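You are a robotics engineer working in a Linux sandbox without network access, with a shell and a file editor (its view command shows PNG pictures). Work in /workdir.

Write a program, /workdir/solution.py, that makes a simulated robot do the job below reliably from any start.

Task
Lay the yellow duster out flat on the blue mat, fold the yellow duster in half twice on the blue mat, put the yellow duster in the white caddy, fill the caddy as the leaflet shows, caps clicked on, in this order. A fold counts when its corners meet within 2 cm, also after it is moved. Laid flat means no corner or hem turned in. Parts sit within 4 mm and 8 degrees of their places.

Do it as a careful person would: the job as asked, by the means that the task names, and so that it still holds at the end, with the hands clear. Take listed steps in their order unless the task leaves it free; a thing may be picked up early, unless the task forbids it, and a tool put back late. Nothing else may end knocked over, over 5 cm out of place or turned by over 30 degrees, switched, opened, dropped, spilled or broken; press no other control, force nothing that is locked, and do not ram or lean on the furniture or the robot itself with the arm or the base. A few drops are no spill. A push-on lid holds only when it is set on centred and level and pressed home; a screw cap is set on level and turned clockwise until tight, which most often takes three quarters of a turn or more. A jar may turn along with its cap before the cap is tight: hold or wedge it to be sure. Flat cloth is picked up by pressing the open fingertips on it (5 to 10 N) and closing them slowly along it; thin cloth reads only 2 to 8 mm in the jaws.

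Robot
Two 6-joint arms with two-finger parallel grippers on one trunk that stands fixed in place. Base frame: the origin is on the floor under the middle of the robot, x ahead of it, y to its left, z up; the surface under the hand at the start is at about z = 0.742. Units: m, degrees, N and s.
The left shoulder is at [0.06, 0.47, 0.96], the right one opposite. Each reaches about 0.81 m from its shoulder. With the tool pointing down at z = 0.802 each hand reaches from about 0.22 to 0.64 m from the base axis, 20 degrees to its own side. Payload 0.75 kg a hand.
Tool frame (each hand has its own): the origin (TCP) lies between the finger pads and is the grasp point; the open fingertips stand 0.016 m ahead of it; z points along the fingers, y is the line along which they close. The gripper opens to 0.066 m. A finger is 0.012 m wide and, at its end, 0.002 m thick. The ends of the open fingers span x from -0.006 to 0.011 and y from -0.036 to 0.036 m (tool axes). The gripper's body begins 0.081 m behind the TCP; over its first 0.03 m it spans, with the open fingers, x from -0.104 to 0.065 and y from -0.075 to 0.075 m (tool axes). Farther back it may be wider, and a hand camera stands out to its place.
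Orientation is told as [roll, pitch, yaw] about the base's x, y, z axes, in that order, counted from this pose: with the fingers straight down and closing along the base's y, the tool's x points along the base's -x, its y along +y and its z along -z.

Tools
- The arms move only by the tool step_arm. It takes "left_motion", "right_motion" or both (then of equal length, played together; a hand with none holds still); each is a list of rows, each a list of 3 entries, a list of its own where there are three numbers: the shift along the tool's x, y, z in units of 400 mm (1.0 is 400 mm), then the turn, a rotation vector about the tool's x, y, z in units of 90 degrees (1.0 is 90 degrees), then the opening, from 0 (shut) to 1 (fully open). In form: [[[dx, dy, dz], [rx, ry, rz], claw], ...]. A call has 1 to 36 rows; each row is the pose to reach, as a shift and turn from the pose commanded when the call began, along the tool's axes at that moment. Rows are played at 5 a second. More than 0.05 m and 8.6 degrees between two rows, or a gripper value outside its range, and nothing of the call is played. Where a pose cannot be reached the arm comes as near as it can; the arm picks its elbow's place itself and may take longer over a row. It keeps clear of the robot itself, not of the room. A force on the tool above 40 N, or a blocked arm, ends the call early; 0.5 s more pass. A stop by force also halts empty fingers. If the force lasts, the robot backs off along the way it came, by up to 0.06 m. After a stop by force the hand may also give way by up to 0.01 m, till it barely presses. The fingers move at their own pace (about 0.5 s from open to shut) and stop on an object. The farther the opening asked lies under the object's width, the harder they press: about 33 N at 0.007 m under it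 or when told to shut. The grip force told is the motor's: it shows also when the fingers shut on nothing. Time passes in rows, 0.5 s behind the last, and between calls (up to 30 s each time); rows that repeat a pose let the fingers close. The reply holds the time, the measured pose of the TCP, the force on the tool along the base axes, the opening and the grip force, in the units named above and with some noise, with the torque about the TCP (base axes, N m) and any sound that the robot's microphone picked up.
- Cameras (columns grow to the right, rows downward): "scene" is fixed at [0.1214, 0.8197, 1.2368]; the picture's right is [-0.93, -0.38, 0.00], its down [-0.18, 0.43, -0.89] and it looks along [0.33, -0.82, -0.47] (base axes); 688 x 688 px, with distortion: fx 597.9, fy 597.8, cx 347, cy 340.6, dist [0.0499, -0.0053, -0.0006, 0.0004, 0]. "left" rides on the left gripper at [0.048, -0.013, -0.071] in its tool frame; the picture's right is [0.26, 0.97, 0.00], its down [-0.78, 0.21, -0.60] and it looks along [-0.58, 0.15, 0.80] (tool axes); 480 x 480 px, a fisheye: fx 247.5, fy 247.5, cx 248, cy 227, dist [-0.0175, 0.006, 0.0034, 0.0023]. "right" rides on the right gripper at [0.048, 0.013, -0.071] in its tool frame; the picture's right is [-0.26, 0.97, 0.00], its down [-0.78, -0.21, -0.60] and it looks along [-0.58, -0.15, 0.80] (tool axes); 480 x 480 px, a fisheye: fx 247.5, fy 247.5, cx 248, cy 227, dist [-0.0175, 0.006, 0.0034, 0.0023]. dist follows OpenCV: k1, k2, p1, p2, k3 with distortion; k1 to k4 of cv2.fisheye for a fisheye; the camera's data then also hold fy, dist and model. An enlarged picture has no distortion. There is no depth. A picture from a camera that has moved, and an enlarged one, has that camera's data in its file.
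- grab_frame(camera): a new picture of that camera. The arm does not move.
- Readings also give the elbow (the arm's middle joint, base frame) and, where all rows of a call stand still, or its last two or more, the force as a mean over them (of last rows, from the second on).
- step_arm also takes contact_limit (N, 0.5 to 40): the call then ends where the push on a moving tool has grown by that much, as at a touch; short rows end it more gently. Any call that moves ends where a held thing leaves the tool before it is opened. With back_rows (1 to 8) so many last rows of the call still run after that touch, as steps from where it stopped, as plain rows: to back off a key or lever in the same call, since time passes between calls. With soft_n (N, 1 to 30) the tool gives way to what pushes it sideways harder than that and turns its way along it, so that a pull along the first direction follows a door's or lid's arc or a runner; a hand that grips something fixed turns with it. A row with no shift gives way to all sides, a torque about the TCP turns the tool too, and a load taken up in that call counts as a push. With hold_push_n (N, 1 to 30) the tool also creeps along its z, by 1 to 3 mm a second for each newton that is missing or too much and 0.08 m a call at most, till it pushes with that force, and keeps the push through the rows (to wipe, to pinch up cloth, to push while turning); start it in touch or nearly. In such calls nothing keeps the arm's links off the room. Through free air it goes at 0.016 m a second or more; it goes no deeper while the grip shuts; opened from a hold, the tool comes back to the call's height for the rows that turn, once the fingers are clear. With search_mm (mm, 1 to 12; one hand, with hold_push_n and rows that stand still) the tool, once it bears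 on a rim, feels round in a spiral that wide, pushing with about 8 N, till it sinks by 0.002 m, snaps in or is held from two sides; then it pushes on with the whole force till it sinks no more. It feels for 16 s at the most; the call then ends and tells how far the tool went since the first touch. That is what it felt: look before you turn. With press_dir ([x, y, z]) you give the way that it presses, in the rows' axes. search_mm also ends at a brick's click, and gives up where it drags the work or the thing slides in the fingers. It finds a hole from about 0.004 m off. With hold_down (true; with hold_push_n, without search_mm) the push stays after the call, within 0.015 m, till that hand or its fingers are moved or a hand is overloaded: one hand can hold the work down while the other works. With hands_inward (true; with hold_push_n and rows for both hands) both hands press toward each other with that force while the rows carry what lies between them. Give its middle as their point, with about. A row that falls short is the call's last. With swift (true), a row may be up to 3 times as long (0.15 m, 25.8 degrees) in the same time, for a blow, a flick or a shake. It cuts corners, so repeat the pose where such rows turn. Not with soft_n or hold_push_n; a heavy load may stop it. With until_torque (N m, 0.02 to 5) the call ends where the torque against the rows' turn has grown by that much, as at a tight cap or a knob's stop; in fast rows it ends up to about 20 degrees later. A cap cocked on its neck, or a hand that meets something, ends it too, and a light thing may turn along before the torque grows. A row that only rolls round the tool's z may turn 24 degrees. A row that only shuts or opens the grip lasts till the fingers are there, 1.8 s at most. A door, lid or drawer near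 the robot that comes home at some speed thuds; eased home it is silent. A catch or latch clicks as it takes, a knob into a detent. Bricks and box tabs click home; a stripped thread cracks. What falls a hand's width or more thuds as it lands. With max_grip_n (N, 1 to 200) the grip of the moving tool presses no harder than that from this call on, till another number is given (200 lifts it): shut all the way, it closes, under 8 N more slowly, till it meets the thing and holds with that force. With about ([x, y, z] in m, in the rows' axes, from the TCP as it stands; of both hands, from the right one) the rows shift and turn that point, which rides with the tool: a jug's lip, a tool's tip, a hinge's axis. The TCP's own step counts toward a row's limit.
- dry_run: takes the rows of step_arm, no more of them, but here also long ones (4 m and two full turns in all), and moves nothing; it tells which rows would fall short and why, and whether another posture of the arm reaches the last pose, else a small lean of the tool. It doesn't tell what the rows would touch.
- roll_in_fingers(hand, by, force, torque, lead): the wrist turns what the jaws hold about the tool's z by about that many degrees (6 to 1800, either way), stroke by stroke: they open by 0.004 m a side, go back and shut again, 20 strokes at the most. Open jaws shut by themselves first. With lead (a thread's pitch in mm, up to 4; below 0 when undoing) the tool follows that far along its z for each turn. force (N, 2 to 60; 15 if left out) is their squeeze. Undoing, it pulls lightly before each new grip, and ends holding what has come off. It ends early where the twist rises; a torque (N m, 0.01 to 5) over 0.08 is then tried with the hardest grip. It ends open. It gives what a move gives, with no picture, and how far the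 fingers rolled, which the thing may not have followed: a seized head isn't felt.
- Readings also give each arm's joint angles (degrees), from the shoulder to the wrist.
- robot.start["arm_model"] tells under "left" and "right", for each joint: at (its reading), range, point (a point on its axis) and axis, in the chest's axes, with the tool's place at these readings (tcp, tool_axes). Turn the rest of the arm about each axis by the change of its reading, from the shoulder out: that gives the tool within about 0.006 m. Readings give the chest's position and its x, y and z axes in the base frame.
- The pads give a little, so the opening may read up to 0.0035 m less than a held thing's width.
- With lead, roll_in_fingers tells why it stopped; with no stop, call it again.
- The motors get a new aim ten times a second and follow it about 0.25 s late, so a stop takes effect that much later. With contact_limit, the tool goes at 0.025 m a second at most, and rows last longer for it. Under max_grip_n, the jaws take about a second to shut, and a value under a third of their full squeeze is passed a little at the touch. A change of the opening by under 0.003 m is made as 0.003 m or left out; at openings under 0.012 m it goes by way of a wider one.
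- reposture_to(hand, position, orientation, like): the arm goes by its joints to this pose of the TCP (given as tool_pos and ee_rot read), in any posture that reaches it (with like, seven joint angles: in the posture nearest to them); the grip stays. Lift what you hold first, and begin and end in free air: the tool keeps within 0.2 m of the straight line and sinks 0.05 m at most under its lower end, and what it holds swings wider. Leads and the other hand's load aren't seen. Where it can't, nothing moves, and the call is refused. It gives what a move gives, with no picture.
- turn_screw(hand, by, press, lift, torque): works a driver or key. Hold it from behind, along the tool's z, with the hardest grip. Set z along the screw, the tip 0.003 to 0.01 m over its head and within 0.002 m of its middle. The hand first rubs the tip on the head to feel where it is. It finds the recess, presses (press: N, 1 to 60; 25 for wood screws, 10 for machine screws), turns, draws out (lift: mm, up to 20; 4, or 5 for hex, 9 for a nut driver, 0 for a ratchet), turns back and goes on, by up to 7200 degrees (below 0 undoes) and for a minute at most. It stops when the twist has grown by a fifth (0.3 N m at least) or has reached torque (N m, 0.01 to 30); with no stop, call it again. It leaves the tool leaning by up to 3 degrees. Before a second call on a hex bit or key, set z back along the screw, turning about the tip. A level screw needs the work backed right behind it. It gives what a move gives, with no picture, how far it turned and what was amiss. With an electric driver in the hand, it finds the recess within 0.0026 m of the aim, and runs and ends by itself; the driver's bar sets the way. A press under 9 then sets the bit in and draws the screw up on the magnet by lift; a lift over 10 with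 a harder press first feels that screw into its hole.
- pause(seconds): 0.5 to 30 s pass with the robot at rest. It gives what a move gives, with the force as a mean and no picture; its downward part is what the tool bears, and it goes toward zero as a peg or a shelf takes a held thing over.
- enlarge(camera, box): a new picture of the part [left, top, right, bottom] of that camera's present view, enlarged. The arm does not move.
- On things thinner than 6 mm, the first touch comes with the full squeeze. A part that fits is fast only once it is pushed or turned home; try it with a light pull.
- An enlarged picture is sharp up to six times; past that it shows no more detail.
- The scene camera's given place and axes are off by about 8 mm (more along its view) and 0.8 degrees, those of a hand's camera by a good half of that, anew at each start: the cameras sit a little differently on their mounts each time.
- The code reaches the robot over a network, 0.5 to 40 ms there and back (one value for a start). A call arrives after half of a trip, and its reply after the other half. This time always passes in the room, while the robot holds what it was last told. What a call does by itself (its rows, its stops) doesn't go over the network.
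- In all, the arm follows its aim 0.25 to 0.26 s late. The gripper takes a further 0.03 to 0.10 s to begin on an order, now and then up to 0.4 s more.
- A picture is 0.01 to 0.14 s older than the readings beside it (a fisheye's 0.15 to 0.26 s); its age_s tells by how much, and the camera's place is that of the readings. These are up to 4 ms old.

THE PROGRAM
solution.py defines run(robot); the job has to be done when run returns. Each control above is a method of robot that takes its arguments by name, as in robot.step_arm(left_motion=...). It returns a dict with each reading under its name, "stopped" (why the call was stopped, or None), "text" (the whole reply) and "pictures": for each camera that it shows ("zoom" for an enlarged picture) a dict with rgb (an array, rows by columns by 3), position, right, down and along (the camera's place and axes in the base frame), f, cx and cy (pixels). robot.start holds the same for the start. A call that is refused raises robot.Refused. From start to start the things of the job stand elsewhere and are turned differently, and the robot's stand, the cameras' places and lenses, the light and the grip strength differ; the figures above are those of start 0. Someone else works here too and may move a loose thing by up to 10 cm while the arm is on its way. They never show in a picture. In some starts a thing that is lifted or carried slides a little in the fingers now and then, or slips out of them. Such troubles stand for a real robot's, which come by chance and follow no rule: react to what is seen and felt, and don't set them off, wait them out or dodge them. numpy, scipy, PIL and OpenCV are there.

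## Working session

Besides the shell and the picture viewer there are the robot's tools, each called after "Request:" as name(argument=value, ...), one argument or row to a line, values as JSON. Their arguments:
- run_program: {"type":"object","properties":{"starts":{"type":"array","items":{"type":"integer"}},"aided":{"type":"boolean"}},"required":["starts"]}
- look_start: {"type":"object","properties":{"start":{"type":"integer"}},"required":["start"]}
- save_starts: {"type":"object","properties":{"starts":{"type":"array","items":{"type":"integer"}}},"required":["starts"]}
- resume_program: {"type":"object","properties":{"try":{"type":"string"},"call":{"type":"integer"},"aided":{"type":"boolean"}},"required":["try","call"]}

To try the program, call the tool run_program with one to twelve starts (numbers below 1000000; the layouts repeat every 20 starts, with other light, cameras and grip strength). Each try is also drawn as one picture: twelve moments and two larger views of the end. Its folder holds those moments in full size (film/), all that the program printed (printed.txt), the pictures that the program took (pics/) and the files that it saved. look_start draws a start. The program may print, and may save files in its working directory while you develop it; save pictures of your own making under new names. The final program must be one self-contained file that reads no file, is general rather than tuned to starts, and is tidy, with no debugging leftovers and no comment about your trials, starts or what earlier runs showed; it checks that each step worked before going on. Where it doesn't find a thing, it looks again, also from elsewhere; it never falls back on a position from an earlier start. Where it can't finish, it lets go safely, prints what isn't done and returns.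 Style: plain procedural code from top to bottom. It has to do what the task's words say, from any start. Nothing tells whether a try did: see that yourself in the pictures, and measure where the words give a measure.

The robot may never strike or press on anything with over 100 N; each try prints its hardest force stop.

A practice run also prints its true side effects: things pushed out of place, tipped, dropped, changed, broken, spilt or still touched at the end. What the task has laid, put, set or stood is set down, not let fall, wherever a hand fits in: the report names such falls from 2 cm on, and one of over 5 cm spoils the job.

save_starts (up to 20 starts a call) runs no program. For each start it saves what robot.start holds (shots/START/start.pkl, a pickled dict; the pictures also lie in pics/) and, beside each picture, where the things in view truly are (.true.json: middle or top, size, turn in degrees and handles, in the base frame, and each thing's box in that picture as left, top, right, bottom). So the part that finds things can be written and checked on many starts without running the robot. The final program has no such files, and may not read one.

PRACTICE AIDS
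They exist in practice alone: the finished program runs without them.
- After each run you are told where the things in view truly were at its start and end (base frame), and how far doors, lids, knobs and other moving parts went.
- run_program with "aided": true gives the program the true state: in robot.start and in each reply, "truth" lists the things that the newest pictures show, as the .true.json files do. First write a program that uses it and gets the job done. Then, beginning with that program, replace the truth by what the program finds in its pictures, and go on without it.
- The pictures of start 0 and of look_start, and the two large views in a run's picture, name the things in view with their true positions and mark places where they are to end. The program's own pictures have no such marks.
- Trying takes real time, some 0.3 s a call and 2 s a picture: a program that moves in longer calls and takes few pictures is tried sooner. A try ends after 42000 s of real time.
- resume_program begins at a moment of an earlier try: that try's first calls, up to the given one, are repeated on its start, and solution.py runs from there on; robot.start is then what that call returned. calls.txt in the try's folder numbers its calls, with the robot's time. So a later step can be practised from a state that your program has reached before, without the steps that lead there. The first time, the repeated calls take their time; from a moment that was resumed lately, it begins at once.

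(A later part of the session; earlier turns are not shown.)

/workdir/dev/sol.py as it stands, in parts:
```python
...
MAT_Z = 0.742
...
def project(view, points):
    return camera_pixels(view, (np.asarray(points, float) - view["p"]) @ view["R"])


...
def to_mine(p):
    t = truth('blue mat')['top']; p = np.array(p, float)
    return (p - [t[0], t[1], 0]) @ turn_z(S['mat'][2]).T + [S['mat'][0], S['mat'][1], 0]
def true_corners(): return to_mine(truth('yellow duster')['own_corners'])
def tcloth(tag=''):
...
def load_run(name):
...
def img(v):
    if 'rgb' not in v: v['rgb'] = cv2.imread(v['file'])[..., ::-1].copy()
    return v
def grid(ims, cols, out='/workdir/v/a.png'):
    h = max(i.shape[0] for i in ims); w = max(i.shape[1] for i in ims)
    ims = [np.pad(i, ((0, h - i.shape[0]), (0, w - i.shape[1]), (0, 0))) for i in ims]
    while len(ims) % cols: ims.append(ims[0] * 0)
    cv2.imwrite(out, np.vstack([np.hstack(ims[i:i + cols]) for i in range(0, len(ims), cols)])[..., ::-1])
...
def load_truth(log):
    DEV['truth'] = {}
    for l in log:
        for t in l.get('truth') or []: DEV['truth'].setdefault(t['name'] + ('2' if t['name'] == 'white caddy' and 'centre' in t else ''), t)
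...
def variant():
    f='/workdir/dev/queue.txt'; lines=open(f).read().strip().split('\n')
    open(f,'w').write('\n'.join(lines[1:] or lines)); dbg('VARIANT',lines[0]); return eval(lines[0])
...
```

```bash
cd /workdir; ls runs | tail -30; cat snaps.py; for d in runs/040_*; do echo $d; grep -E "STEP|smooth|MISSED|LOST" $d/dbg.txt | cut -c1-200; done
```

```text
034_start3415
034_start3437
035_start4087
035_start4108
035_start4122
035_start4144
035_start4161
035_start4183
035_start4206
035_start4238
035_start4240
035_start4273
035_start4285
035_start4317
036_start4317
037_start4317
038_start4317
039_start4317
040_start4320
040_start4341
040_start4362
040_start4383
040_start4404
040_start4425
040_start4446
040_start4468
040_start4489
040_start4512
040_start4534
040_start4557
import sys,glob,cv2,numpy as np
# snaps.py RUNGLOB [size] [first] [last]: one row of plan snapshots for each start
ds=sorted(glob.glob('/workdir/runs/'+sys.argv[1]),key=lambda d:(d.split('/')[-1][:3],int(d.split('start')[-1].split('_')[0])))
n=int(sys.argv[2]) if len(sys.argv)>2 else 260
a=int(sys.argv[3]) if len(sys.argv)>3 else 0; b=int(sys.argv[4]) if len(sys.argv)>4 else 99
rows=[[cv2.resize(cv2.imread(f),(n,n),interpolation=cv2.INTER_AREA) for f in sorted(glob.glob(d+'/snap_*.png'))[a:b]] for d in ds]
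rows=[r for r in rows if r]
w=max(len(r) for r in rows); k=max(1,1700//(w*n))
rows=[np.hstack(r+[np.zeros((n,n,3),np.uint8)]*(w-len(r))) for r in rows]
while len(rows)%k: rows.append(rows[0]*0)
cv2.imwrite('/workdir/v/a.png',np.vstack([np.hstack(rows[i:i+k]) for i in range(0,len(rows),k)]))
runs/040_start4320
[28 29s] STEP 0 None 0.258 [148.0, 163.0, 181.0, 124.0] [True, True, True, False] (0.26, [99, 214, 127, 92, 170, 185])
[41 54s] STEP 1 kite 0.384 [346.0, 163.0, 292.0, 25.0] [False, False, True, True] (0.37, [261, 284, 88, 114, 37, 367])
[56 83s] STEP 2 laid 0.378 [179.0, 157.0, 293.0, 141.0] [True, True, True, False] (0.36, [258, 282, 95, 143, 53, 301])
[72 115s] STEP 3 laid 0.455 [141.0, 247.0, 89.0, 298.0] [False, True, True, False] (0.41, [274, 262, 109, 165, 59, 310])
[87 145s] STEP 4 laid 0.44 [116.0, 270.0, 86.0, 316.0] [False, True, True, True] (0.41, [275, 286, 99, 159, 62, 310])
[109 184s] STEP 5 laid 0.711 [262.0, 267.0, 251.0, 278.0] [True, True, False, True] (0.67, [263, 254, 237, 209, 304, 373])
[130 220s] STEP 6 laid 0.681 [258.0, 288.0, 249.0, 252.0] [True, True, True, True] (0.66, [233, 192, 232, 263, 320, 326])
[151 260s] STEP 7 laid 0.4 [399.0, 47.0, 360.0, 39.0] [True, False, False, True] (0.39, [203, 194, 110, 245, 354, 104])
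[167 291s] STEP 8 laid 0.771 [315.0, 284.0, 260.0, 288.0] [True, True, True, True] (0.76, [314, 295, 256, 284, 443, 363])
[183 320s] STEP 9 laid 0.888 [316.0, 287.0, 304.0, 275.0] [True, False, False, True] (0.86, [285, 256, 315, 247, 401, 381])
[199 350s] STEP 10 spread 0.93 [293.0, 292.0, 306.0, 305.0] [True, True, True, True] (0.92, [299, 307, 291, 294, 436, 406])
[199 350s] smooth [0.0, 6.0] [-16.0, -14.0]
[204 359s] smooth [9.0, 8.0] [7.0, 0.0]
[212 371s] STEP 11 smoothed 0.97 [305.0, 310.0, 306.0, 310.0] [False, True, False, True] (0.95, [290, 305, 299, 291, 439, 397])
runs/040_start4341
[28 28s] STEP 0 None 0.199 [128.0, 157.0, 168.0, 97.0] [True, True, True, False] (0.19, [77, 144, 89, 118, 94, 192])
[41 52s] STEP 1 kite 0.417 [311.0, 134.0, 304.0, 35.0] [True, False, False, False] (0.4, [183, 281, 49, 139, 103, 321])
[56 81s] STEP 2 laid 0.493 [317.0, 65.0, 430.0, 119.0] [False, True, True, False] (0.47, [281, 296, 176, 278, 104, 410])
[66 103s] MISSED
[71 108s] STEP 3 laid 0.482 [182.0, 255.0, 411.0, 126.0] [False, False, True, False] (0.46, [288, 294, 181, 289, 109, 400])
[87 135s] STEP 4 laid 0.74 [285.0, 285.0, 241.0, 265.0] [True, True, False, True] (0.72, [262, 285, 206, 267, 345, 376])
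[103 162s] STEP 5 laid 0.937 [315.0, 304.0, 256.0, 293.0] [True, True, True, True] (0.89, [273, 274, 289, 314, 411, 400])
[119 191s] STEP 6 spread 0.971 [303.0, 284.0, 310.0, 311.0] [True, True, True, True] (0.95, [308, 314, 312, 288, 432, 432])
[119 191s] smooth [-6.0, 15.0] [-1.0, -14.0]
[124 200s] smooth [4.0, 0.0] [2.0, -2.0]
[127 203s] STEP 7 smoothed 0.983 [305.0, 300.0, 313.0, 309.0] [True, True, True, True] (0.97, [306, 314, 313, 314, 439, 443])
runs/040_start4362
[28 30s] STEP 0 None 0.19 [139.0, 131.0, 142.0, 110.0] [False, True, True, False] (0.19, [91, 139, 82, 90, 82, 178])
[40 59s] STEP 1 kite 0.386 [372.0, 162.0, 314.0, 18.0] [False, False, False, False] (0.38, [292, 296, 93, 130, 61, 385])
[55 88s] STEP 2 laid 0.478 [295.0, 263.0, 170.0, 240.0] [True, True, False, True] (0.45, [289, 294, 227, 270, 42, 402])
[65 106s] MISSED
[74 117s] STEP 3 laid 0.482 [286.0, 250.0, 176.0, 227.0] [True, True, False, False] (0.46, [272, 266, 222, 260, 39, 375])
[90 147s] STEP 4 laid 0.894 [299.0, 307.0, 266.0, 303.0] [True, True, True, True] (0.86, [296, 273, 311, 218, 365, 411])
[107 176s] STEP 5 spread 0.901 [261.0, 294.0, 311.0, 283.0] [True, True, False, True] (0.88, [314, 297, 289, 294, 427, 416])
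[123 208s] STEP 6 laid 0.838 [312.0, 263.0, 301.0, 253.0] [True, True, True, True] (0.81, [217, 312, 226, 269, 356, 371])
[139 239s] STEP 7 spread 0.838 [298.0, 279.0, 309.0, 260.0] [False, True, False, True] (0.81, [289, 290, 300, 278, 402, 416])
[155 268s] STEP 8 laid 0.813 [231.0, 309.0, 275.0, 275.0] [True, True, True, True] (0.77, [228, 282, 212, 310, 373, 363])
[171 297s] STEP 9 spread 0.908 [294.0, 282.0, 297.0, 313.0] [True, True, True, True] (0.89, [294, 310, 299, 304, 428, 425])
[187 324s] STEP 10 laid 0.79 [277.0, 315.0, 270.0, 273.0] [True, True, True, False] (0.78, [255, 312, 250, 273, 411, 359])
[200 350s] STEP 11 kite 0.396 [407.0, 138.0, 331.0, 9.0] [True, False, True, True] (0.39, [144, 283, 273, 160, 420, 28])
runs/040_start4383
[28 30s] STEP 0 None 0.2 [126.0, 137.0, 154.0, 121.0] [False, True, True, False] (0.2, [81, 138, 90, 91, 83, 172])
[41 54s] STEP 1 kite 0.41 [360.0, 57.0, 367.0, 17.0] [False, True, True, False] (0.41, [241, 292, 144, 197, 67, 373])
[47 66s] LOST ['left']
[61 88s] STEP 2 kite 0.516 [272.0, 248.0, 309.0, 165.0] [True, True, True, False] (0.5, [258, 301, 245, 179, 106, 407])
[77 118s] STEP 3 laid 0.953 [319.0, 318.0, 293.0, 289.0] [True, True, True, True] (0.92, [316, 276, 289, 307, 417, 420])
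[77 118s] smooth [3.0, -2.0] [-10.0, 1.0]
[82 127s] smooth [-4.0, 12.0] [11.0, -11.0]
[85 131s] STEP 4 smoothed 0.974 [317.0, 316.0, 310.0, 296.0] [True, True, True, True] (0.94, [316, 293, 289, 307, 423, 427])
[101 165s] STEP 5 spread 0.95 [294.0, 288.0, 303.0, 313.0] [True, True, True, True] (0.92, [300, 308, 315, 292, 430, 429])
[101 165s] smooth [-13.0, 16.0] [-2.0, -9.0]
[106 175s] smooth [7.0, -3.0] [8.0, -3.0]
[114 186s] STEP 6 smoothed 0.975 [309.0, 298.0, 310.0, 314.0] [True, True, True, True] (0.95, [309, 315, 309, 305, 438, 438])
runs/040_start4404
[28 28s] STEP 0 None 0.18 [130.0, 127.0, 142.0, 111.0] [False, True, True, True] (0.18, [93, 138, 82, 85, 88, 171])
[40 52s] STEP 1 kite 0.252 [285.0, 100.0, 293.0, 62.0] [True, True, True, False] (0.24, [103, 283, 57, 183, 182, 284])
[60 86s] STEP 2 laid 0.487 [385.0, 120.0, 388.0, 15.0] [False, True, False, False] (0.45, [224, 287, 119, 165, 66, 382])
[73 112s] STEP 3 kite 0.377 [301.0, 162.0, 344.0, 18.0] [True, True, False, True] (0.35, [195, 80, 206, 120, 118, 269])
[95 154s] STEP 4 laid 0.481 [284.0, 278.0, 318.0, 71.0] [True, True, False, False] (0.46, [275, 274, 232, 186, 47, 365])
[111 181s] STEP 5 laid 0.762 [281.0, 287.0, 277.0, 233.0] [False, True, True, True] (0.72, [222, 274, 242, 295, 391, 339])
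[127 210s] STEP 6 laid 0.855 [316.0, 272.0, 259.0, 267.0] [True, False, False, True] (0.8, [243, 317, 212, 286, 391, 360])
[143 239s] STEP 7 spread 0.922 [280.0, 298.0, 312.0, 294.0] [True, True, False, True] (0.9, [294, 299, 300, 313, 430, 423])
[159 266s] STEP 8 laid 0.744 [311.0, 284.0, 240.0, 248.0] [True, True, False, True] (0.7, [254, 259, 179, 310, 346, 362])
[175 296s] STEP 9 laid 0.878 [286.0, 317.0, 275.0, 285.0] [True, True, False, False] (0.84, [231, 313, 253, 274, 384, 376])
[192 326s] STEP 10 spread 0.85 [272.0, 273.0, 300.0, 301.0] [True, True, True, True] (0.83, [269, 270, 292, 297, 384, 413])
[214 363s] STEP 11 laid 0.703 [228.0, 292.0, 258.0, 264.0] [True, True, False, True] (0.66, [199, 291, 228, 272, 386, 317])
runs/040_start4425
[28 29s] STEP 0 None 0.218 [148.0, 149.0, 155.0, 121.0] [False, False, True, False] (0.21, [98, 138, 102, 100, 95, 191])
[41 54s] STEP 1 kite 0.38 [355.0, 166.0, 308.0, 19.0] [True, False, False, True] (0.37, [269, 299, 70, 100, 31, 364])
[56 82s] STEP 2 laid 0.471 [414.0, 7.0, 422.0, 20.0] [True, True, True, False] (0.44, [283, 316, 188, 256, 70, 412])
[72 111s] STEP 3 laid 0.919 [294.0, 313.0, 287.0, 319.0] [True, True, True, True] (0.9, [305, 264, 317, 249, 400, 405])
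[72 111s] smooth [-10.0, -1.0] [-13.0, -0.0]
[77 121s] smooth [10.0, -3.0] [13.0, 4.0]
[85 132s] STEP 4 smoothed 0.913 [288.0, 316.0, 285.0, 316.0] [True, True, True, True] (0.9, [306, 256, 318, 260, 404, 406])
[107 167s] STEP 5 spread 0.946 [289.0, 290.0, 314.0, 305.0] [False, True, False, True] (0.94, [313, 309, 302, 288, 435, 422])
[123 193s] STEP 6 laid 0.916 [312.0, 281.0, 283.0, 322.0] [True, True, True, True] (0.89, [314, 316, 285, 267, 436, 395])
[140 224s] STEP 7 spread 0.882 [301.0, 284.0, 292.0, 314.0] [False, True, True, True] (0.88, [297, 297, 314, 296, 429, 423])
[155 251s] STEP 8 laid 0.753 [288.0, 277.0, 233.0, 277.0] [True, True, False, True] (0.71, [290, 253, 252, 191, 325, 371])
[171 278s] STEP 9 laid 0.781 [294.0, 307.0, 239.0, 323.0] [True, True, False, True] (0.76, [280, 301, 221, 276, 390, 371])
[184 302s] STEP 10 kite 0.455 [271.0, 235.0, 317.0, 42.0] [True, True, False, False] (0.42, [248, 241, 171, 68, 103, 283])
[201 333s] STEP 11 laid 0.477 [56.0, 232.0, 375.0, 280.0] [False, True, True, True] (0.45, [264, 249, 226, 187, 42, 338])
runs/040_start4446
[28 30s] STEP 0 None 0.193 [161.0, 167.0, 144.0, 120.0] [False, False, False, True] (0.2, [106, 139, 83, 130, 92, 196])
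[41 55s] STEP 1 kite 0.38 [294.0, 165.0, 307.0, 76.0] [False, True, True, False] (0.37, [125, 293, 68, 220, 170, 337])
[55 86s] STEP 2 laid 0.561 [212.0, 119.0, 398.0, 265.0] [False, True, True, False] (0.52, [301, 284, 255, 303, 50, 388])
[71 117s] STEP 3 laid 0.845 [316.0, 265.0, 293.0, 278.0] [True, False, True, True] (0.81, [303, 248, 314, 210, 381, 387])
[87 146s] STEP 4 spread 0.969 [291.0, 308.0, 315.0, 289.0] [True, True, True, True] (0.94, [315, 292, 300, 309, 437, 422])
[87 146s] smooth [-14.0, 12.0] [-1.0, -10.0]
[92 156s] smooth [11.0, -2.0] [4.0, -0.0]
[100 167s] STEP 5 smoothed 0.998 [310.0, 314.0, 312.0, 303.0] [True, True, True, True] (0.97, [309, 298, 311, 315, 444, 427])
[176 262s] LOST ['right']
runs/040_start4468
[28 30s] STEP 0 None 0.204 [65.0, 142.0, 147.0, 187.0] [False, True, True, True] (0.2, [75, 158, 88, 109, 107, 183])
[41 56s] STEP 1 kite 0.425 [393.0, 59.0, 399.0, 8.0] [False, True, False, False] (0.42, [259, 275, 143, 226, 89, 392])
[56 85s] STEP 2 laid 0.382 [406.0, 40.0, 406.0, 3.0] [False, False, False, False] (0.36, [253, 270, 172, 241, 78, 416])
[72 113s] STEP 3 laid 0.707 [262.0, 230.0, 273.0, 258.0] [True, False, False, False] (0.67, [285, 211, 217, 173, 266, 357])
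[88 140s] STEP 4 laid 0.773 [285.0, 289.0, 236.0, 303.0] [True, True, True, True] (0.76, [256, 295, 217, 254, 377, 345])
[104 169s] STEP 5 laid 0.869 [295.0, 314.0, 248.0, 269.0] [True, False, False, True] (0.83, [288, 279, 297, 182, 363, 374])
[120 202s] STEP 6 laid 0.848 [305.0, 277.0, 310.0, 273.0] [True, True, True, True] (0.82, [303, 272, 301, 241, 388, 404])
[142 238s] STEP 7 laid 0.722 [249.0, 277.0, 273.0, 228.0] [True, True, False, False] (0.68, [173, 273, 227, 254, 337, 322])
[158 266s] STEP 8 laid 0.941 [257.0, 318.0, 316.0, 292.0] [True, True, True, False] (0.92, [244, 260, 310, 315, 437, 348])
[174 296s] STEP 9 spread 0.925 [295.0, 282.0, 321.0, 279.0] [True, True, True, True] (0.9, [306, 283, 311, 297, 411, 434])
[190 323s] STEP 10 laid 0.804 [314.0, 240.0, 279.0, 231.0] [True, False, True, True] (0.76, [165, 314, 206, 246, 341, 326])
[207 355s] STEP 11 spread 0.908 [304.0, 264.0, 293.0, 312.0] [True, True, True, True] (0.9, [302, 285, 306, 318, 432, 423])
runs/040_start4489
[28 29s] STEP 0 None 0.205 [123.0, 186.0, 152.0, 113.0] [True, False, True, True] (0.21, [121, 167, 79, 123, 139, 200])
[41 54s] STEP 1 kite 0.31 [268.0, 150.0, 279.0, 56.0] [False, False, True, False] (0.3, [256, 258, 102, 87, 16, 298])
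[57 84s] STEP 2 laid 0.622 [280.0, 246.0, 157.0, 293.0] [True, False, False, True] (0.57, [264, 261, 112, 244, 149, 361])
[73 111s] STEP 3 laid 0.879 [316.0, 273.0, 290.0, 272.0] [True, False, False, True] (0.84, [271, 214, 315, 230, 378, 356])
[89 140s] STEP 4 spread 0.92 [283.0, 307.0, 315.0, 304.0] [False, True, True, True] (0.91, [314, 307, 294, 305, 436, 426])
[105 166s] STEP 5 laid 0.376 [379.0, 33.0, 371.0, 68.0] [False, False, False, True] (0.36, [154, 229, 258, 125, 377, 68])
[115 183s] MISSED
[120 189s] STEP 6 laid 0.363 [397.0, 33.0, 390.0, 52.0] [False, False, False, False] (0.36, [156, 252, 280, 123, 400, 66])
[129 208s] MISSED
[134 214s] STEP 7 laid 0.364 [400.0, 31.0, 398.0, 37.0] [False, True, False, True] (0.35, [158, 258, 278, 128, 404, 60])
[144 231s] MISSED
[149 236s] STEP 8 laid 0.373 [399.0, 32.0, 387.0, 43.0] [False, True, False, True] (0.37, [158, 243, 254, 136, 389, 58])
[158 255s] MISSED
[163 261s] STEP 9 laid 0.377 [410.0, 30.0, 403.0, 33.0] [False, False, False, True] (0.37, [157, 274, 288, 131, 419, 55])
[176 286s] STEP 10 kite 0.343 [274.0, 127.0, 302.0, 102.0] [False, True, True, False] (0.31, [190, 50, 211, 32, 237, 165])
[193 314s] STEP 11 laid 0.354 [280.0, 10.0, 371.0, 202.0] [True, False, True, False] (0.32, [205, 95, 279, 107, 289, 221])
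[203 334s] MISSED
runs/040_start4512
[28 29s] STEP 0 None 0.26 [156.0, 116.0, 154.0, 178.0] [True, False, True, True] (0.26, [80, 176, 102, 105, 125, 184])
[41 55s] STEP 1 kite 0.362 [281.0, 164.0, 262.0, 72.0] [False, True, True, False] (0.35, [275, 307, 93, 69, 43, 310])
[58 85s] STEP 2 laid 0.61 [244.0, 135.0, 349.0, 304.0] [True, False, False, True] (0.59, [285, 305, 123, 229, 122, 418])
[74 112s] STEP 3 laid 0.756 [280.0, 279.0, 277.0, 304.0] [True, True, False, True] (0.73, [256, 274, 250, 288, 413, 338])
[90 139s] STEP 4 laid 0.866 [274.0, 315.0, 276.0, 285.0] [True, True, False, True] (0.81, [224, 299, 227, 316, 385, 378])
[107 169s] STEP 5 spread 0.92 [270.0, 304.0, 321.0, 295.0] [False, True, True, True] (0.91, [297, 318, 305, 284, 421, 429])
[123 197s] STEP 6 laid 0.801 [316.0, 274.0, 263.0, 238.0] [True, True, False, True] (0.77, [185, 317, 218, 253, 336, 356])
[140 229s] STEP 7 spread 0.905 [314.0, 278.0, 290.0, 318.0] [True, False, True, True] (0.89, [310, 280, 299, 316, 428, 423])
[156 256s] STEP 8 laid 0.872 [286.0, 301.0, 267.0, 296.0] [True, True, True, True] (0.85, [249, 293, 222, 297, 381, 373])
[173 290s] STEP 9 spread 0.915 [268.0, 306.0, 318.0, 298.0] [True, True, True, True] (0.9, [287, 315, 303, 279, 417, 420])
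[189 318s] STEP 10 laid 0.891 [318.0, 278.0, 293.0, 270.0] [True, False, False, True] (0.85, [216, 318, 249, 286, 378, 383])
[202 344s] STEP 11 kite 0.458 [327.0, 173.0, 402.0, 10.0] [False, False, True, False] (0.44, [270, 278, 121, 163, 68, 396])
runs/040_start4534
[28 31s] STEP 0 None 0.213 [77.0, 156.0, 146.0, 187.0] [False, True, True, True] (0.21, [97, 146, 105, 88, 97, 183])
[41 55s] STEP 1 kite 0.385 [339.0, 173.0, 285.0, 45.0] [True, False, True, False] (0.38, [241, 274, 150, 140, 51, 355])
[56 84s] STEP 2 laid 0.533 [263.0, 98.0, 389.0, 184.0] [False, False, True, False] (0.51, [301, 280, 270, 295, 33, 398])
[72 112s] STEP 3 laid 0.43 [160.0, 254.0, 86.0, 349.0] [True, False, True, False] (0.43, [226, 74, 233, 244, 298, 184])
[88 141s] STEP 4 laid 0.578 [296.0, 275.0, 324.0, 87.0] [True, True, False, False] (0.54, [231, 293, 190, 199, 313, 107])
[99 160s] MISSED
[108 169s] STEP 5 laid 0.541 [291.0, 277.0, 335.0, 72.0] [True, True, False, True] (0.52, [240, 295, 200, 202, 332, 103])
[118 186s] MISSED
[125 194s] STEP 6 laid 0.554 [288.0, 271.0, 338.0, 81.0] [True, False, False, True] (0.52, [243, 289, 199, 205, 335, 100])
[135 212s] MISSED
[142 219s] STEP 7 laid 0.552 [289.0, 282.0, 334.0, 83.0] [True, True, False, True] (0.52, [248, 289, 195, 208, 335, 105])
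[158 248s] STEP 8 laid 0.858 [265.0, 319.0, 283.0, 282.0] [True, True, False, True] (0.84, [248, 287, 227, 315, 390, 376])
[179 282s] STEP 9 spread 0.921 [314.0, 291.0, 300.0, 312.0] [True, True, True, True] (0.9, [303, 313, 311, 290, 424, 436])
[195 313s] STEP 10 laid 0.831 [248.0, 319.0, 254.0, 292.0] [False, True, False, True] (0.79, [296, 191, 282, 212, 354, 351])
[217 350s] STEP 11 laid 0.882 [312.0, 290.0, 309.0, 281.0] [True, True, True, True] (0.87, [305, 257, 315, 263, 411, 397])
runs/040_start4557
[28 29s] STEP 0 None 0.13 [133.0, 113.0, 151.0, 74.0] [True, True, True, False] (0.2, [87, 157, 104, 118, 116, 197])
[40 53s] STEP 1 kite 0.346 [203.0, 134.0, 279.0, 97.0] [True, False, True, False] (0.33, [30, 163, 65, 194, 158, 190])
[57 84s] STEP 2 laid 0.434 [180.0, 224.0, 327.0, 163.0] [True, True, True, False] (0.41, [71, 224, 203, 288, 173, 290])
[73 113s] STEP 3 laid 0.576 [178.0, 190.0, 290.0, 337.0] [False, True, True, True] (0.53, [58, 225, 252, 279, 168, 318])
[89 142s] STEP 4 laid 0.643 [263.0, 205.0, 254.0, 265.0] [True, False, True, True] (0.62, [129, 234, 252, 194, 229, 312])
[105 171s] STEP 5 laid 0.835 [316.0, 271.0, 311.0, 235.0] [True, True, False, True] (0.8, [222, 304, 178, 316, 352, 383])
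[121 200s] STEP 6 spread 0.968 [311.0, 290.0, 302.0, 318.0] [True, True, True, True] (0.95, [308, 318, 311, 303, 442, 436])
[121 200s] smooth [-1.0, 11.0] [-6.0, -12.0]
[126 209s] smooth [1.0, -2.0] [5.0, 3.0]
[129 212s] STEP 7 smoothed 0.98 [313.0, 297.0, 303.0, 317.0] [True, True, True, True] (0.96, [307, 318, 313, 309, 443, 439])
[146 252s] STEP 8 spread 0.881 [301.0, 280.0, 285.0, 317.0] [False, False, True, True] (0.88, [297, 317, 303, 292, 429, 426])
[162 279s] STEP 9 laid 0.851 [278.0, 317.0, 269.0, 301.0] [True, True, True, True] (0.83, [242, 315, 245, 290, 405, 370])
[178 313s] STEP 10 spread 0.972 [287.0, 311.0, 309.0, 313.0] [True, True, True, True] (0.94, [309, 293, 302, 308, 433, 424])
[178 313s] smooth [-0.0, 13.0] [-1.0, -12.0]
[183 322s] smooth [-0.0, 2.0] [1.0, -3.0]
[186 325s] STEP 11 smoothed 1.01 [314.0, 318.0, 310.0, 317.0] [True, True, True, True] (0.97, [312, 315, 304, 308, 441, 434])
[259 411s] LOST ['left']
```

```bash
cd /workdir; cat > dev/sheet_end.py <<'E'
import sys,glob,pickle,cv2,numpy as np
pat=sys.argv[1]; lo=float(sys.argv[2]); hi=float(sys.argv[3]); n=int(sys.argv[4]); skip=int(sys.argv[5]) if len(sys.argv)>5 else 0
ims=[]
for d in sorted(glob.glob('/workdir/runs/'+pat)):
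    for f in sorted(glob.glob(d+'/cloth_*.pkl')):
        c=pickle.load(open(f,'rb'))
        if lo<c['share']<hi:
            im=cv2.imread(f.replace('cloth_','snap_').replace('.pkl','.png'))
            ims.append(cv2.resize(im,(n,n),interpolation=cv2.INTER_AREA))
print(len(ims)); k=1650//n; ims=ims[skip:skip+k*4]
while len(ims)%k: ims.append(ims[0]*0)
cv2.imwrite('/workdir/v/a.png',np.vstack([np.hstack(ims[i:i+k]) for i in range(0,len(ims),k)]))
E
python3 dev/sheet_end.py '040_*' 0.8 1.1 330
```

```text
54
```

View /workdir/v/a.png

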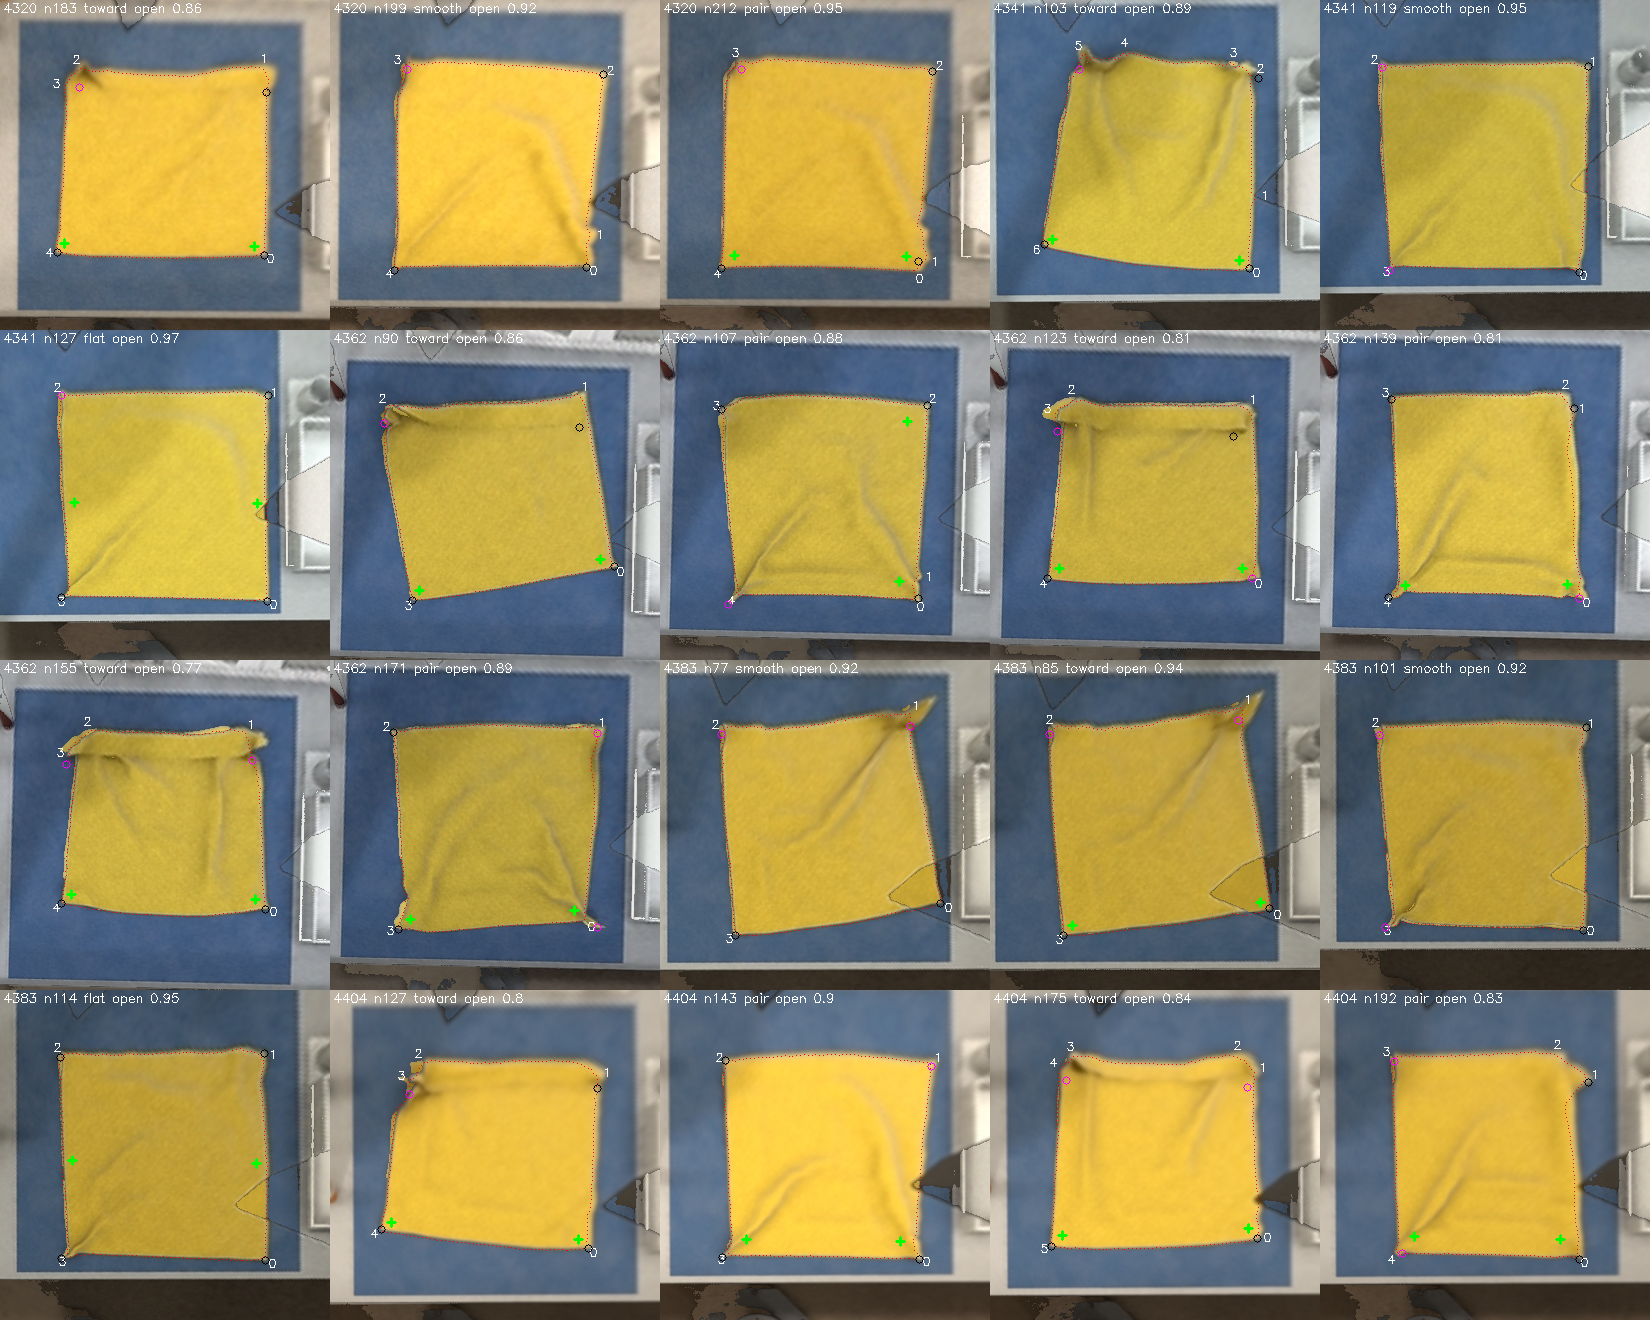

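```bash
cd /workdir; for d in runs/035_*; do echo $d $(head -3 $d/dbg.txt | cut -c1-150 | tr '\n' ' '); grep -E "STEP|MISSED|LOST" $d/dbg.txt | sed -E 's/\[(True|False).*(True|False)\]//; s/\.0//g' | awk '{printf "%s %s %s | ", $5,$6,$11}'; echo; done;  python3 dev/sheet_end.py '035_*' 0.9 1.1 330
```

```text
runs/035_start4087 [24 19s] {'steps': 12, 'unp': 4, 'give': 0.008, 'inset': 0.018, 'open': 0.032, 'mid': 0.044, 'mid_in': 0.013, 'c_in': 0.022, 'c_open': 0.034, 'back': [28 27s] caddy [0.0044 0.0005 0.5013] 5.96 [33 34s] located blower 0.99 1.0 err [0.8, -1.2, 0.5] tilt 0.0/0
None 0.26 (0.25, | kite 0.347 (0.33, | laid 0.544 (0.52, | laid 0.893 (0.85, | spread 0.974 (0.95, | laid 0.864 (0.85, | spread 0.966 (0.95, | smoothed 0.993 (0.98, | 
runs/035_start4108 [24 20s] {'steps': 12, 'unp': 4, 'give': 0.008, 'inset': 0.018, 'open': 0.032, 'mid': 0.032, 'mid_in': 0.013, 'c_in': 0.022, 'c_open': 0.034, 'back': [28 29s] caddy [ 0.0048 -0.0021 0.6416] 5.72 [33 37s] located blower 0.98 1.0 err [2.0, -2.2, 0.5] tilt 0.0/0
None 0.2 (0.2, | kite 0.406 (0.39, | laid 0.59 (0.57, | laid 0.834 (0.81, | spread 0.963 (0.95, | smoothed 0.983 (0.97, | 
runs/035_start4122 [24 19s] {'steps': 12, 'unp': 0, 'give': 0.008, 'inset': 0.018, 'open': 0.032, 'mid': 0.044, 'mid_in': 0.013, 'c_in': 0.022, 'c_open': 0.034, 'back': [28 26s] caddy [-0.006 -0.0003 0.0014] 6.59 [33 34s] located blower 0.97 0.99 err [2.1, -1.9, 0.5] tilt 0.0/0
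None 0.192 (0.19, | kite 0.419 (0.41, | laid 0.457 (0.44, | laid 0.69 (0.66, | laid 0.808 (0.79, | laid 0.874 (0.83, | spread 0.979 (0.95, | smoothed 0.988 (0.96, | 
runs/035_start4144 [24 19s] {'steps': 12, 'unp': 4, 'give': 0.003, 'inset': 0.018, 'open': 0.032, 'mid': 0.032, 'mid_in': 0.013, 'c_in': 0.022, 'c_open': 0.034, 'back': [28 27s] caddy [0.0056 0.0009 0.6123] 5.78 [33 34s] located blower 0.99 1.0 err [-1.1, -0.6, 0.5] tilt 0.0/0
None 0.186 (0.18, | kite 0.393 (0.37, | laid 0.557 (0.52, |    | laid 0.559 (0.52, | laid 0.765 (0.72, | spread 0.899 (0.87, | laid 0.957 (0.91, | smoothed 0.953 (0.92, | spread 0.975 (0.95, | smoothed 0.995 (0.96, |    | 
runs/035_start4161 [24 20s] {'steps': 12, 'unp': 4, 'give': 0.003, 'inset': 0.018, 'open': 0.032, 'mid': 0.044, 'mid_in': 0.013, 'c_in': 0.022, 'c_open': 0.034, 'back': [28 29s] caddy [ 0.0036 0.001 -0.1056] 6.17 [33 36s] located blower 0.98 0.99 err [-1.8, 1.4, 0.5] tilt 0.0/0
None 0.196 (0.19, | kite 0.408 (0.39, | laid 0.572 (0.52, |    | laid 0.573 (0.51, | laid 0.784 (0.74, | spread 0.98 (0.96, | laid 0.846 (0.8, | spread 0.944 (0.92, | smoothed 0.984 (0.96, |    | 
runs/035_start4183 [24 20s] {'steps': 12, 'unp': 0, 'give': 0.003, 'inset': 0.018, 'open': 0.032, 'mid': 0.032, 'mid_in': 0.013, 'c_in': 0.022, 'c_open': 0.034, 'back': [28 29s] caddy [-0.0013 0.001 -1.0684] 5.64 [33 36s] located blower 0.91 1.0 err [0.9, -1.1, 0.5] tilt 0.0/0
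None 0.201 (0.2, | kite 0.366 (0.36, | laid 0.572 (0.55, | laid 0.813 (0.77, | spread 0.977 (0.96, | 
runs/035_start4206 [24 20s] {'steps': 12, 'unp': 4, 'give': 0.008, 'inset': 0.018, 'open': 0.032, 'mid': 0.044, 'mid_in': 0.013, 'c_in': 0.022, 'c_open': 0.034, 'back': [28 29s] caddy [ 0.0049 -0.0016 0.2538] 7.09 [33 37s] located blower 0.97 0.97 err [4.4, -1.0, 0.5] tilt 0.0/0
None 0.188 (0.2, | kite 0.415 (0.4, | laid 0.527 (0.49, | laid 0.699 (0.66, | laid 0.352 (0.34, | laid 0.415 (0.38, | laid 0.614 (0.58, |    | laid 0.613 (0.59, | laid 0.791 (0.77, | laid 0.876 (0.83, | spread 0.987 (0.97, | 
runs/035_start4238 [24 18s] {'steps': 12, 'unp': 4, 'give': 0.008, 'inset': 0.018, 'open': 0.032, 'mid': 0.032, 'mid_in': 0.013, 'c_in': 0.022, 'c_open': 0.034, 'back': [28 26s] caddy [ 0.0073 -0. 0.0725] 5.41 [33 33s] located blower 0.59 0.99 err [0.0, -0.3, 0.5] tilt 0.0/0
None 0.187 (0.19, | kite 0.378 (0.36, | laid 0.393 (0.37, | laid 0.583 (0.54, | laid 0.626 (0.61, | laid 0.839 (0.8, | spread 0.968 (0.96, | laid 0.908 (0.86, | spread 0.907 (0.89, | laid 0.817 (0.78, | spread 0.929 (0.91, | laid 0.851 (0.8, | 
runs/035_start4240 [24 18s] {'steps': 12, 'unp': 0, 'give': 0.008, 'inset': 0.018, 'open': 0.032, 'mid': 0.044, 'mid_in': 0.013, 'c_in': 0.022, 'c_open': 0.034, 'back': [28 26s] caddy [-0.001 0.0019 -0.6501] 6.25 [33 34s] located blower 0.75 0.98 err [1.5, -2.8, 0.5] tilt 0.0/0
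None 0.254 (0.26, | kite 0.352 (0.35, | laid 0.426 (0.4, | laid 0.574 (0.53, | laid 0.859 (0.82, | spread 0.959 (0.94, | smoothed 0.971 (0.96, | 
runs/035_start4273 [24 19s] {'steps': 12, 'unp': 4, 'give': 0.003, 'inset': 0.018, 'open': 0.032, 'mid': 0.032, 'mid_in': 0.013, 'c_in': 0.022, 'c_open': 0.034, 'back': [28 26s] caddy [0.0039 0.0017 0.731 ] 5.64 [33 34s] located blower 0.99 1.0 err [-0.6, 0.5, 0.5] tilt 0.0/0
None 0.197 (0.19, | kite 0.32 (0.32, | laid 0.511 (0.48, | laid 0.881 (0.84, | spread 0.992 (0.98, | smoothed 0.997 (0.98, |    |    | 
runs/035_start4285 [24 21s] {'steps': 12, 'unp': 4, 'give': 0.003, 'inset': 0.018, 'open': 0.032, 'mid': 0.044, 'mid_in': 0.013, 'c_in': 0.022, 'c_open': 0.034, 'back': [28 29s] caddy [-0.0008 -0.0013 0.4169] 6.87 [33 36s] located blower 0.66 0.99 err [3.2, -0.7, 0.5] tilt 0.0/0
None 0.209 (0.21, | kite 0.345 (0.34, | laid 0.485 (0.47, | laid 0.817 (0.78, | spread 0.979 (0.96, | smoothed 0.989 (0.97, | 
runs/035_start4317 [24 18s] {'steps': 12, 'unp': 0, 'give': 0.003, 'inset': 0.018, 'open': 0.032, 'mid': 0.032, 'mid_in': 0.013, 'c_in': 0.022, 'c_open': 0.034, 'back': [28 27s] caddy [ 0.0005 0.0026 -0.7889] 6.35 [33 35s] located blower 0.95 1.0 err [2.0, 0.5, 0.5] tilt 0.0/0
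None 0.193 (0.2, | kite 0.418 (0.41, | laid 0.739 (0.71, | spread 0.982 (0.95, | 
29
```

View /workdir/v/a.png

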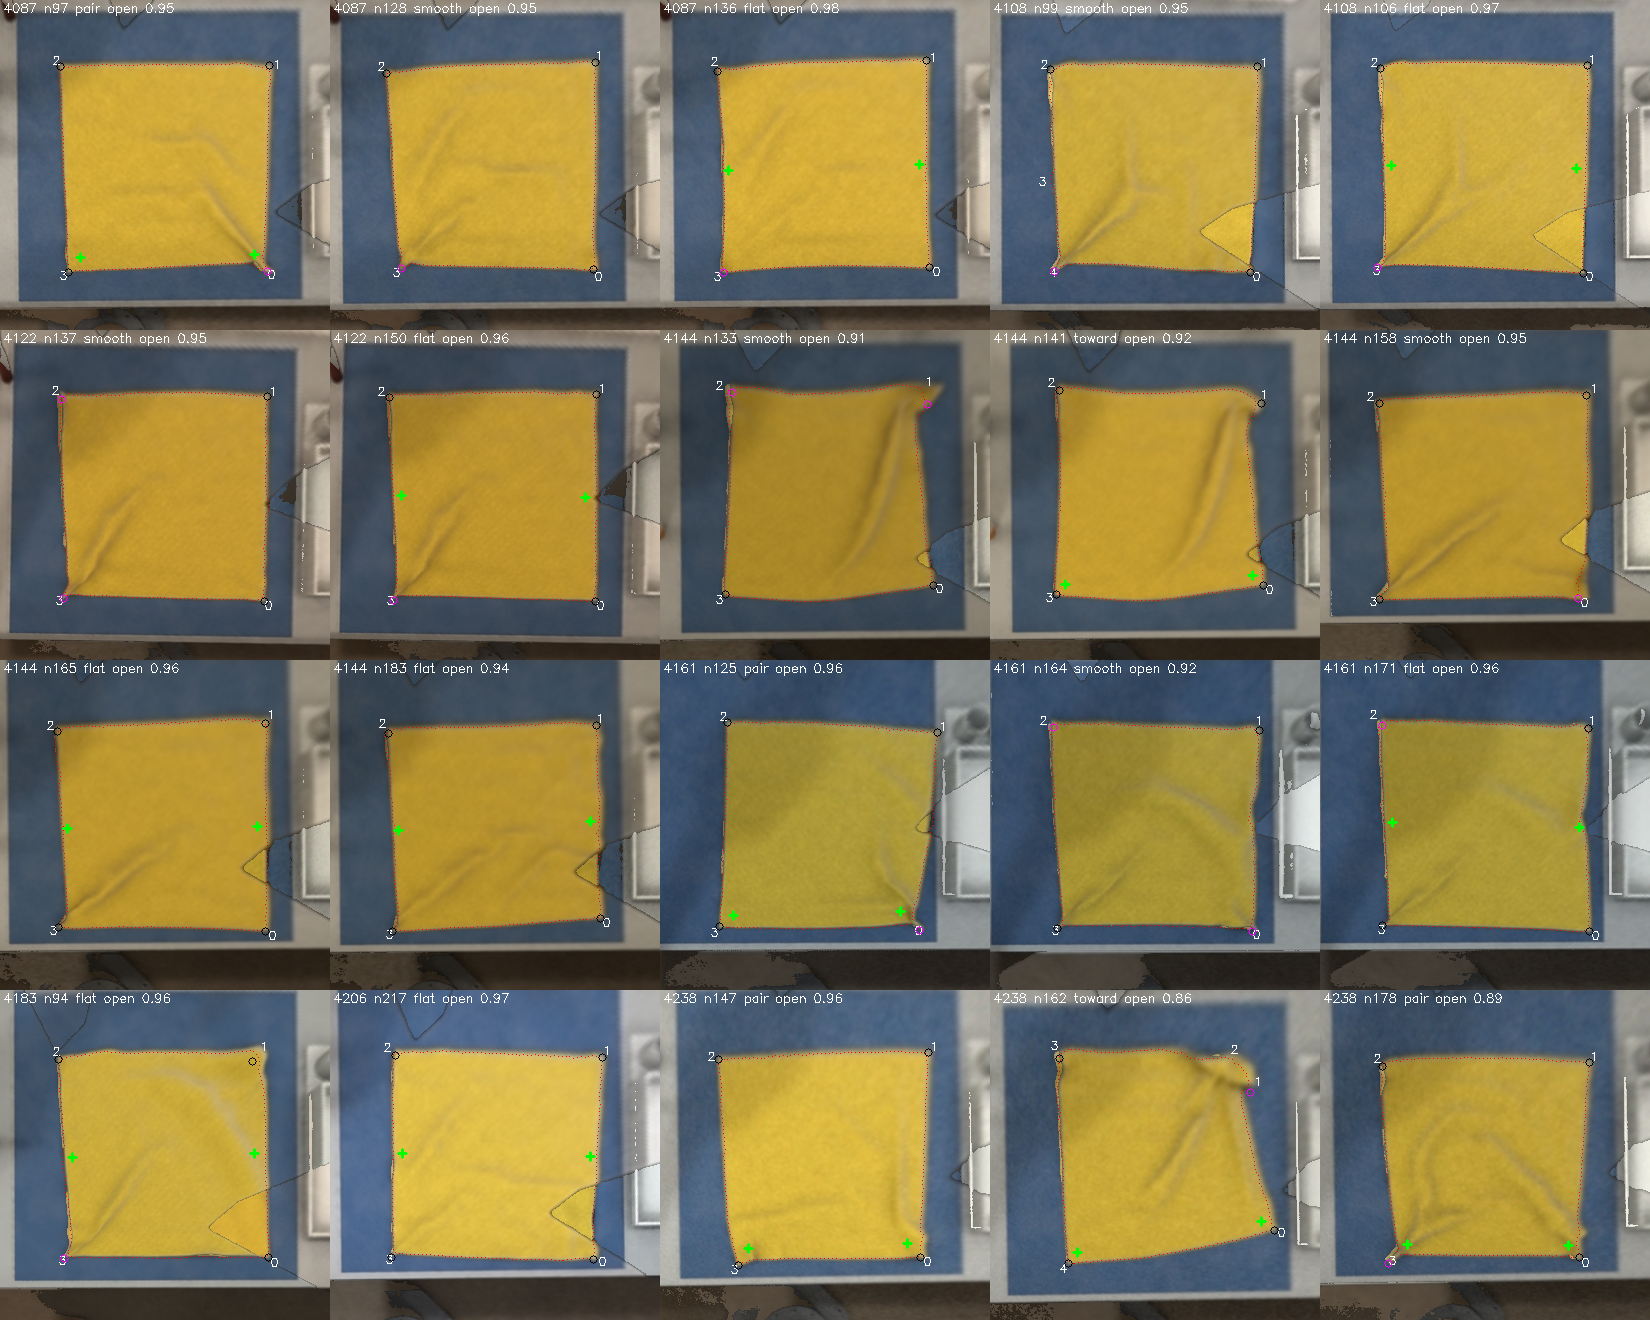

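```bash
cd /workdir; cat > dev/show_tag.py <<'E'
import sys,glob,os
sys.path.insert(0,'/workdir/dev')
from sol import *
pat,tags,n=sys.argv[1],sys.argv[2].split(','),int(sys.argv[3]); skip=int(sys.argv[4]) if len(sys.argv)>4 else 0; marks=len(sys.argv)>5
ims=[]
for d in sorted(glob.glob('/workdir/runs/'+pat)):
    log,views=load_run(os.path.basename(d)); load_truth(log)
    for v in views:
        if v.get('tag') in tags:
            im=img(v)['rgb'].copy(); s=n/im.shape[0]; im=cv2.resize(im,(n,n),interpolation=cv2.INTER_AREA)
            t=[t for t in v['truth'] or [] if t['name']=='yellow duster']
            if t:
                for i,p in enumerate(to_mine(t[0]['own_corners'])):
                    q=(project(v,p)*s).astype(int); cv2.circle(im,tuple(int(x) for x in q),7,(255,0,0),1); cv2.putText(im,'%d z%d'%(i,(p[2]-MAT_Z)*1000),(int(q[0])+8,int(q[1])),0,0.4,(255,255,255),1)
            cv2.putText(im,'%s n%d %s'%(d[-4:],v['n'],v['camera']),(3,14),0,0.5,(255,255,255),1); ims.append(im)
k=1650//n; print(len(ims)); grid(ims[skip:skip+k*(1350//n)],k)
E
python3 dev/show_tag.py '040_*' end,loose 400
```

```text
28
```

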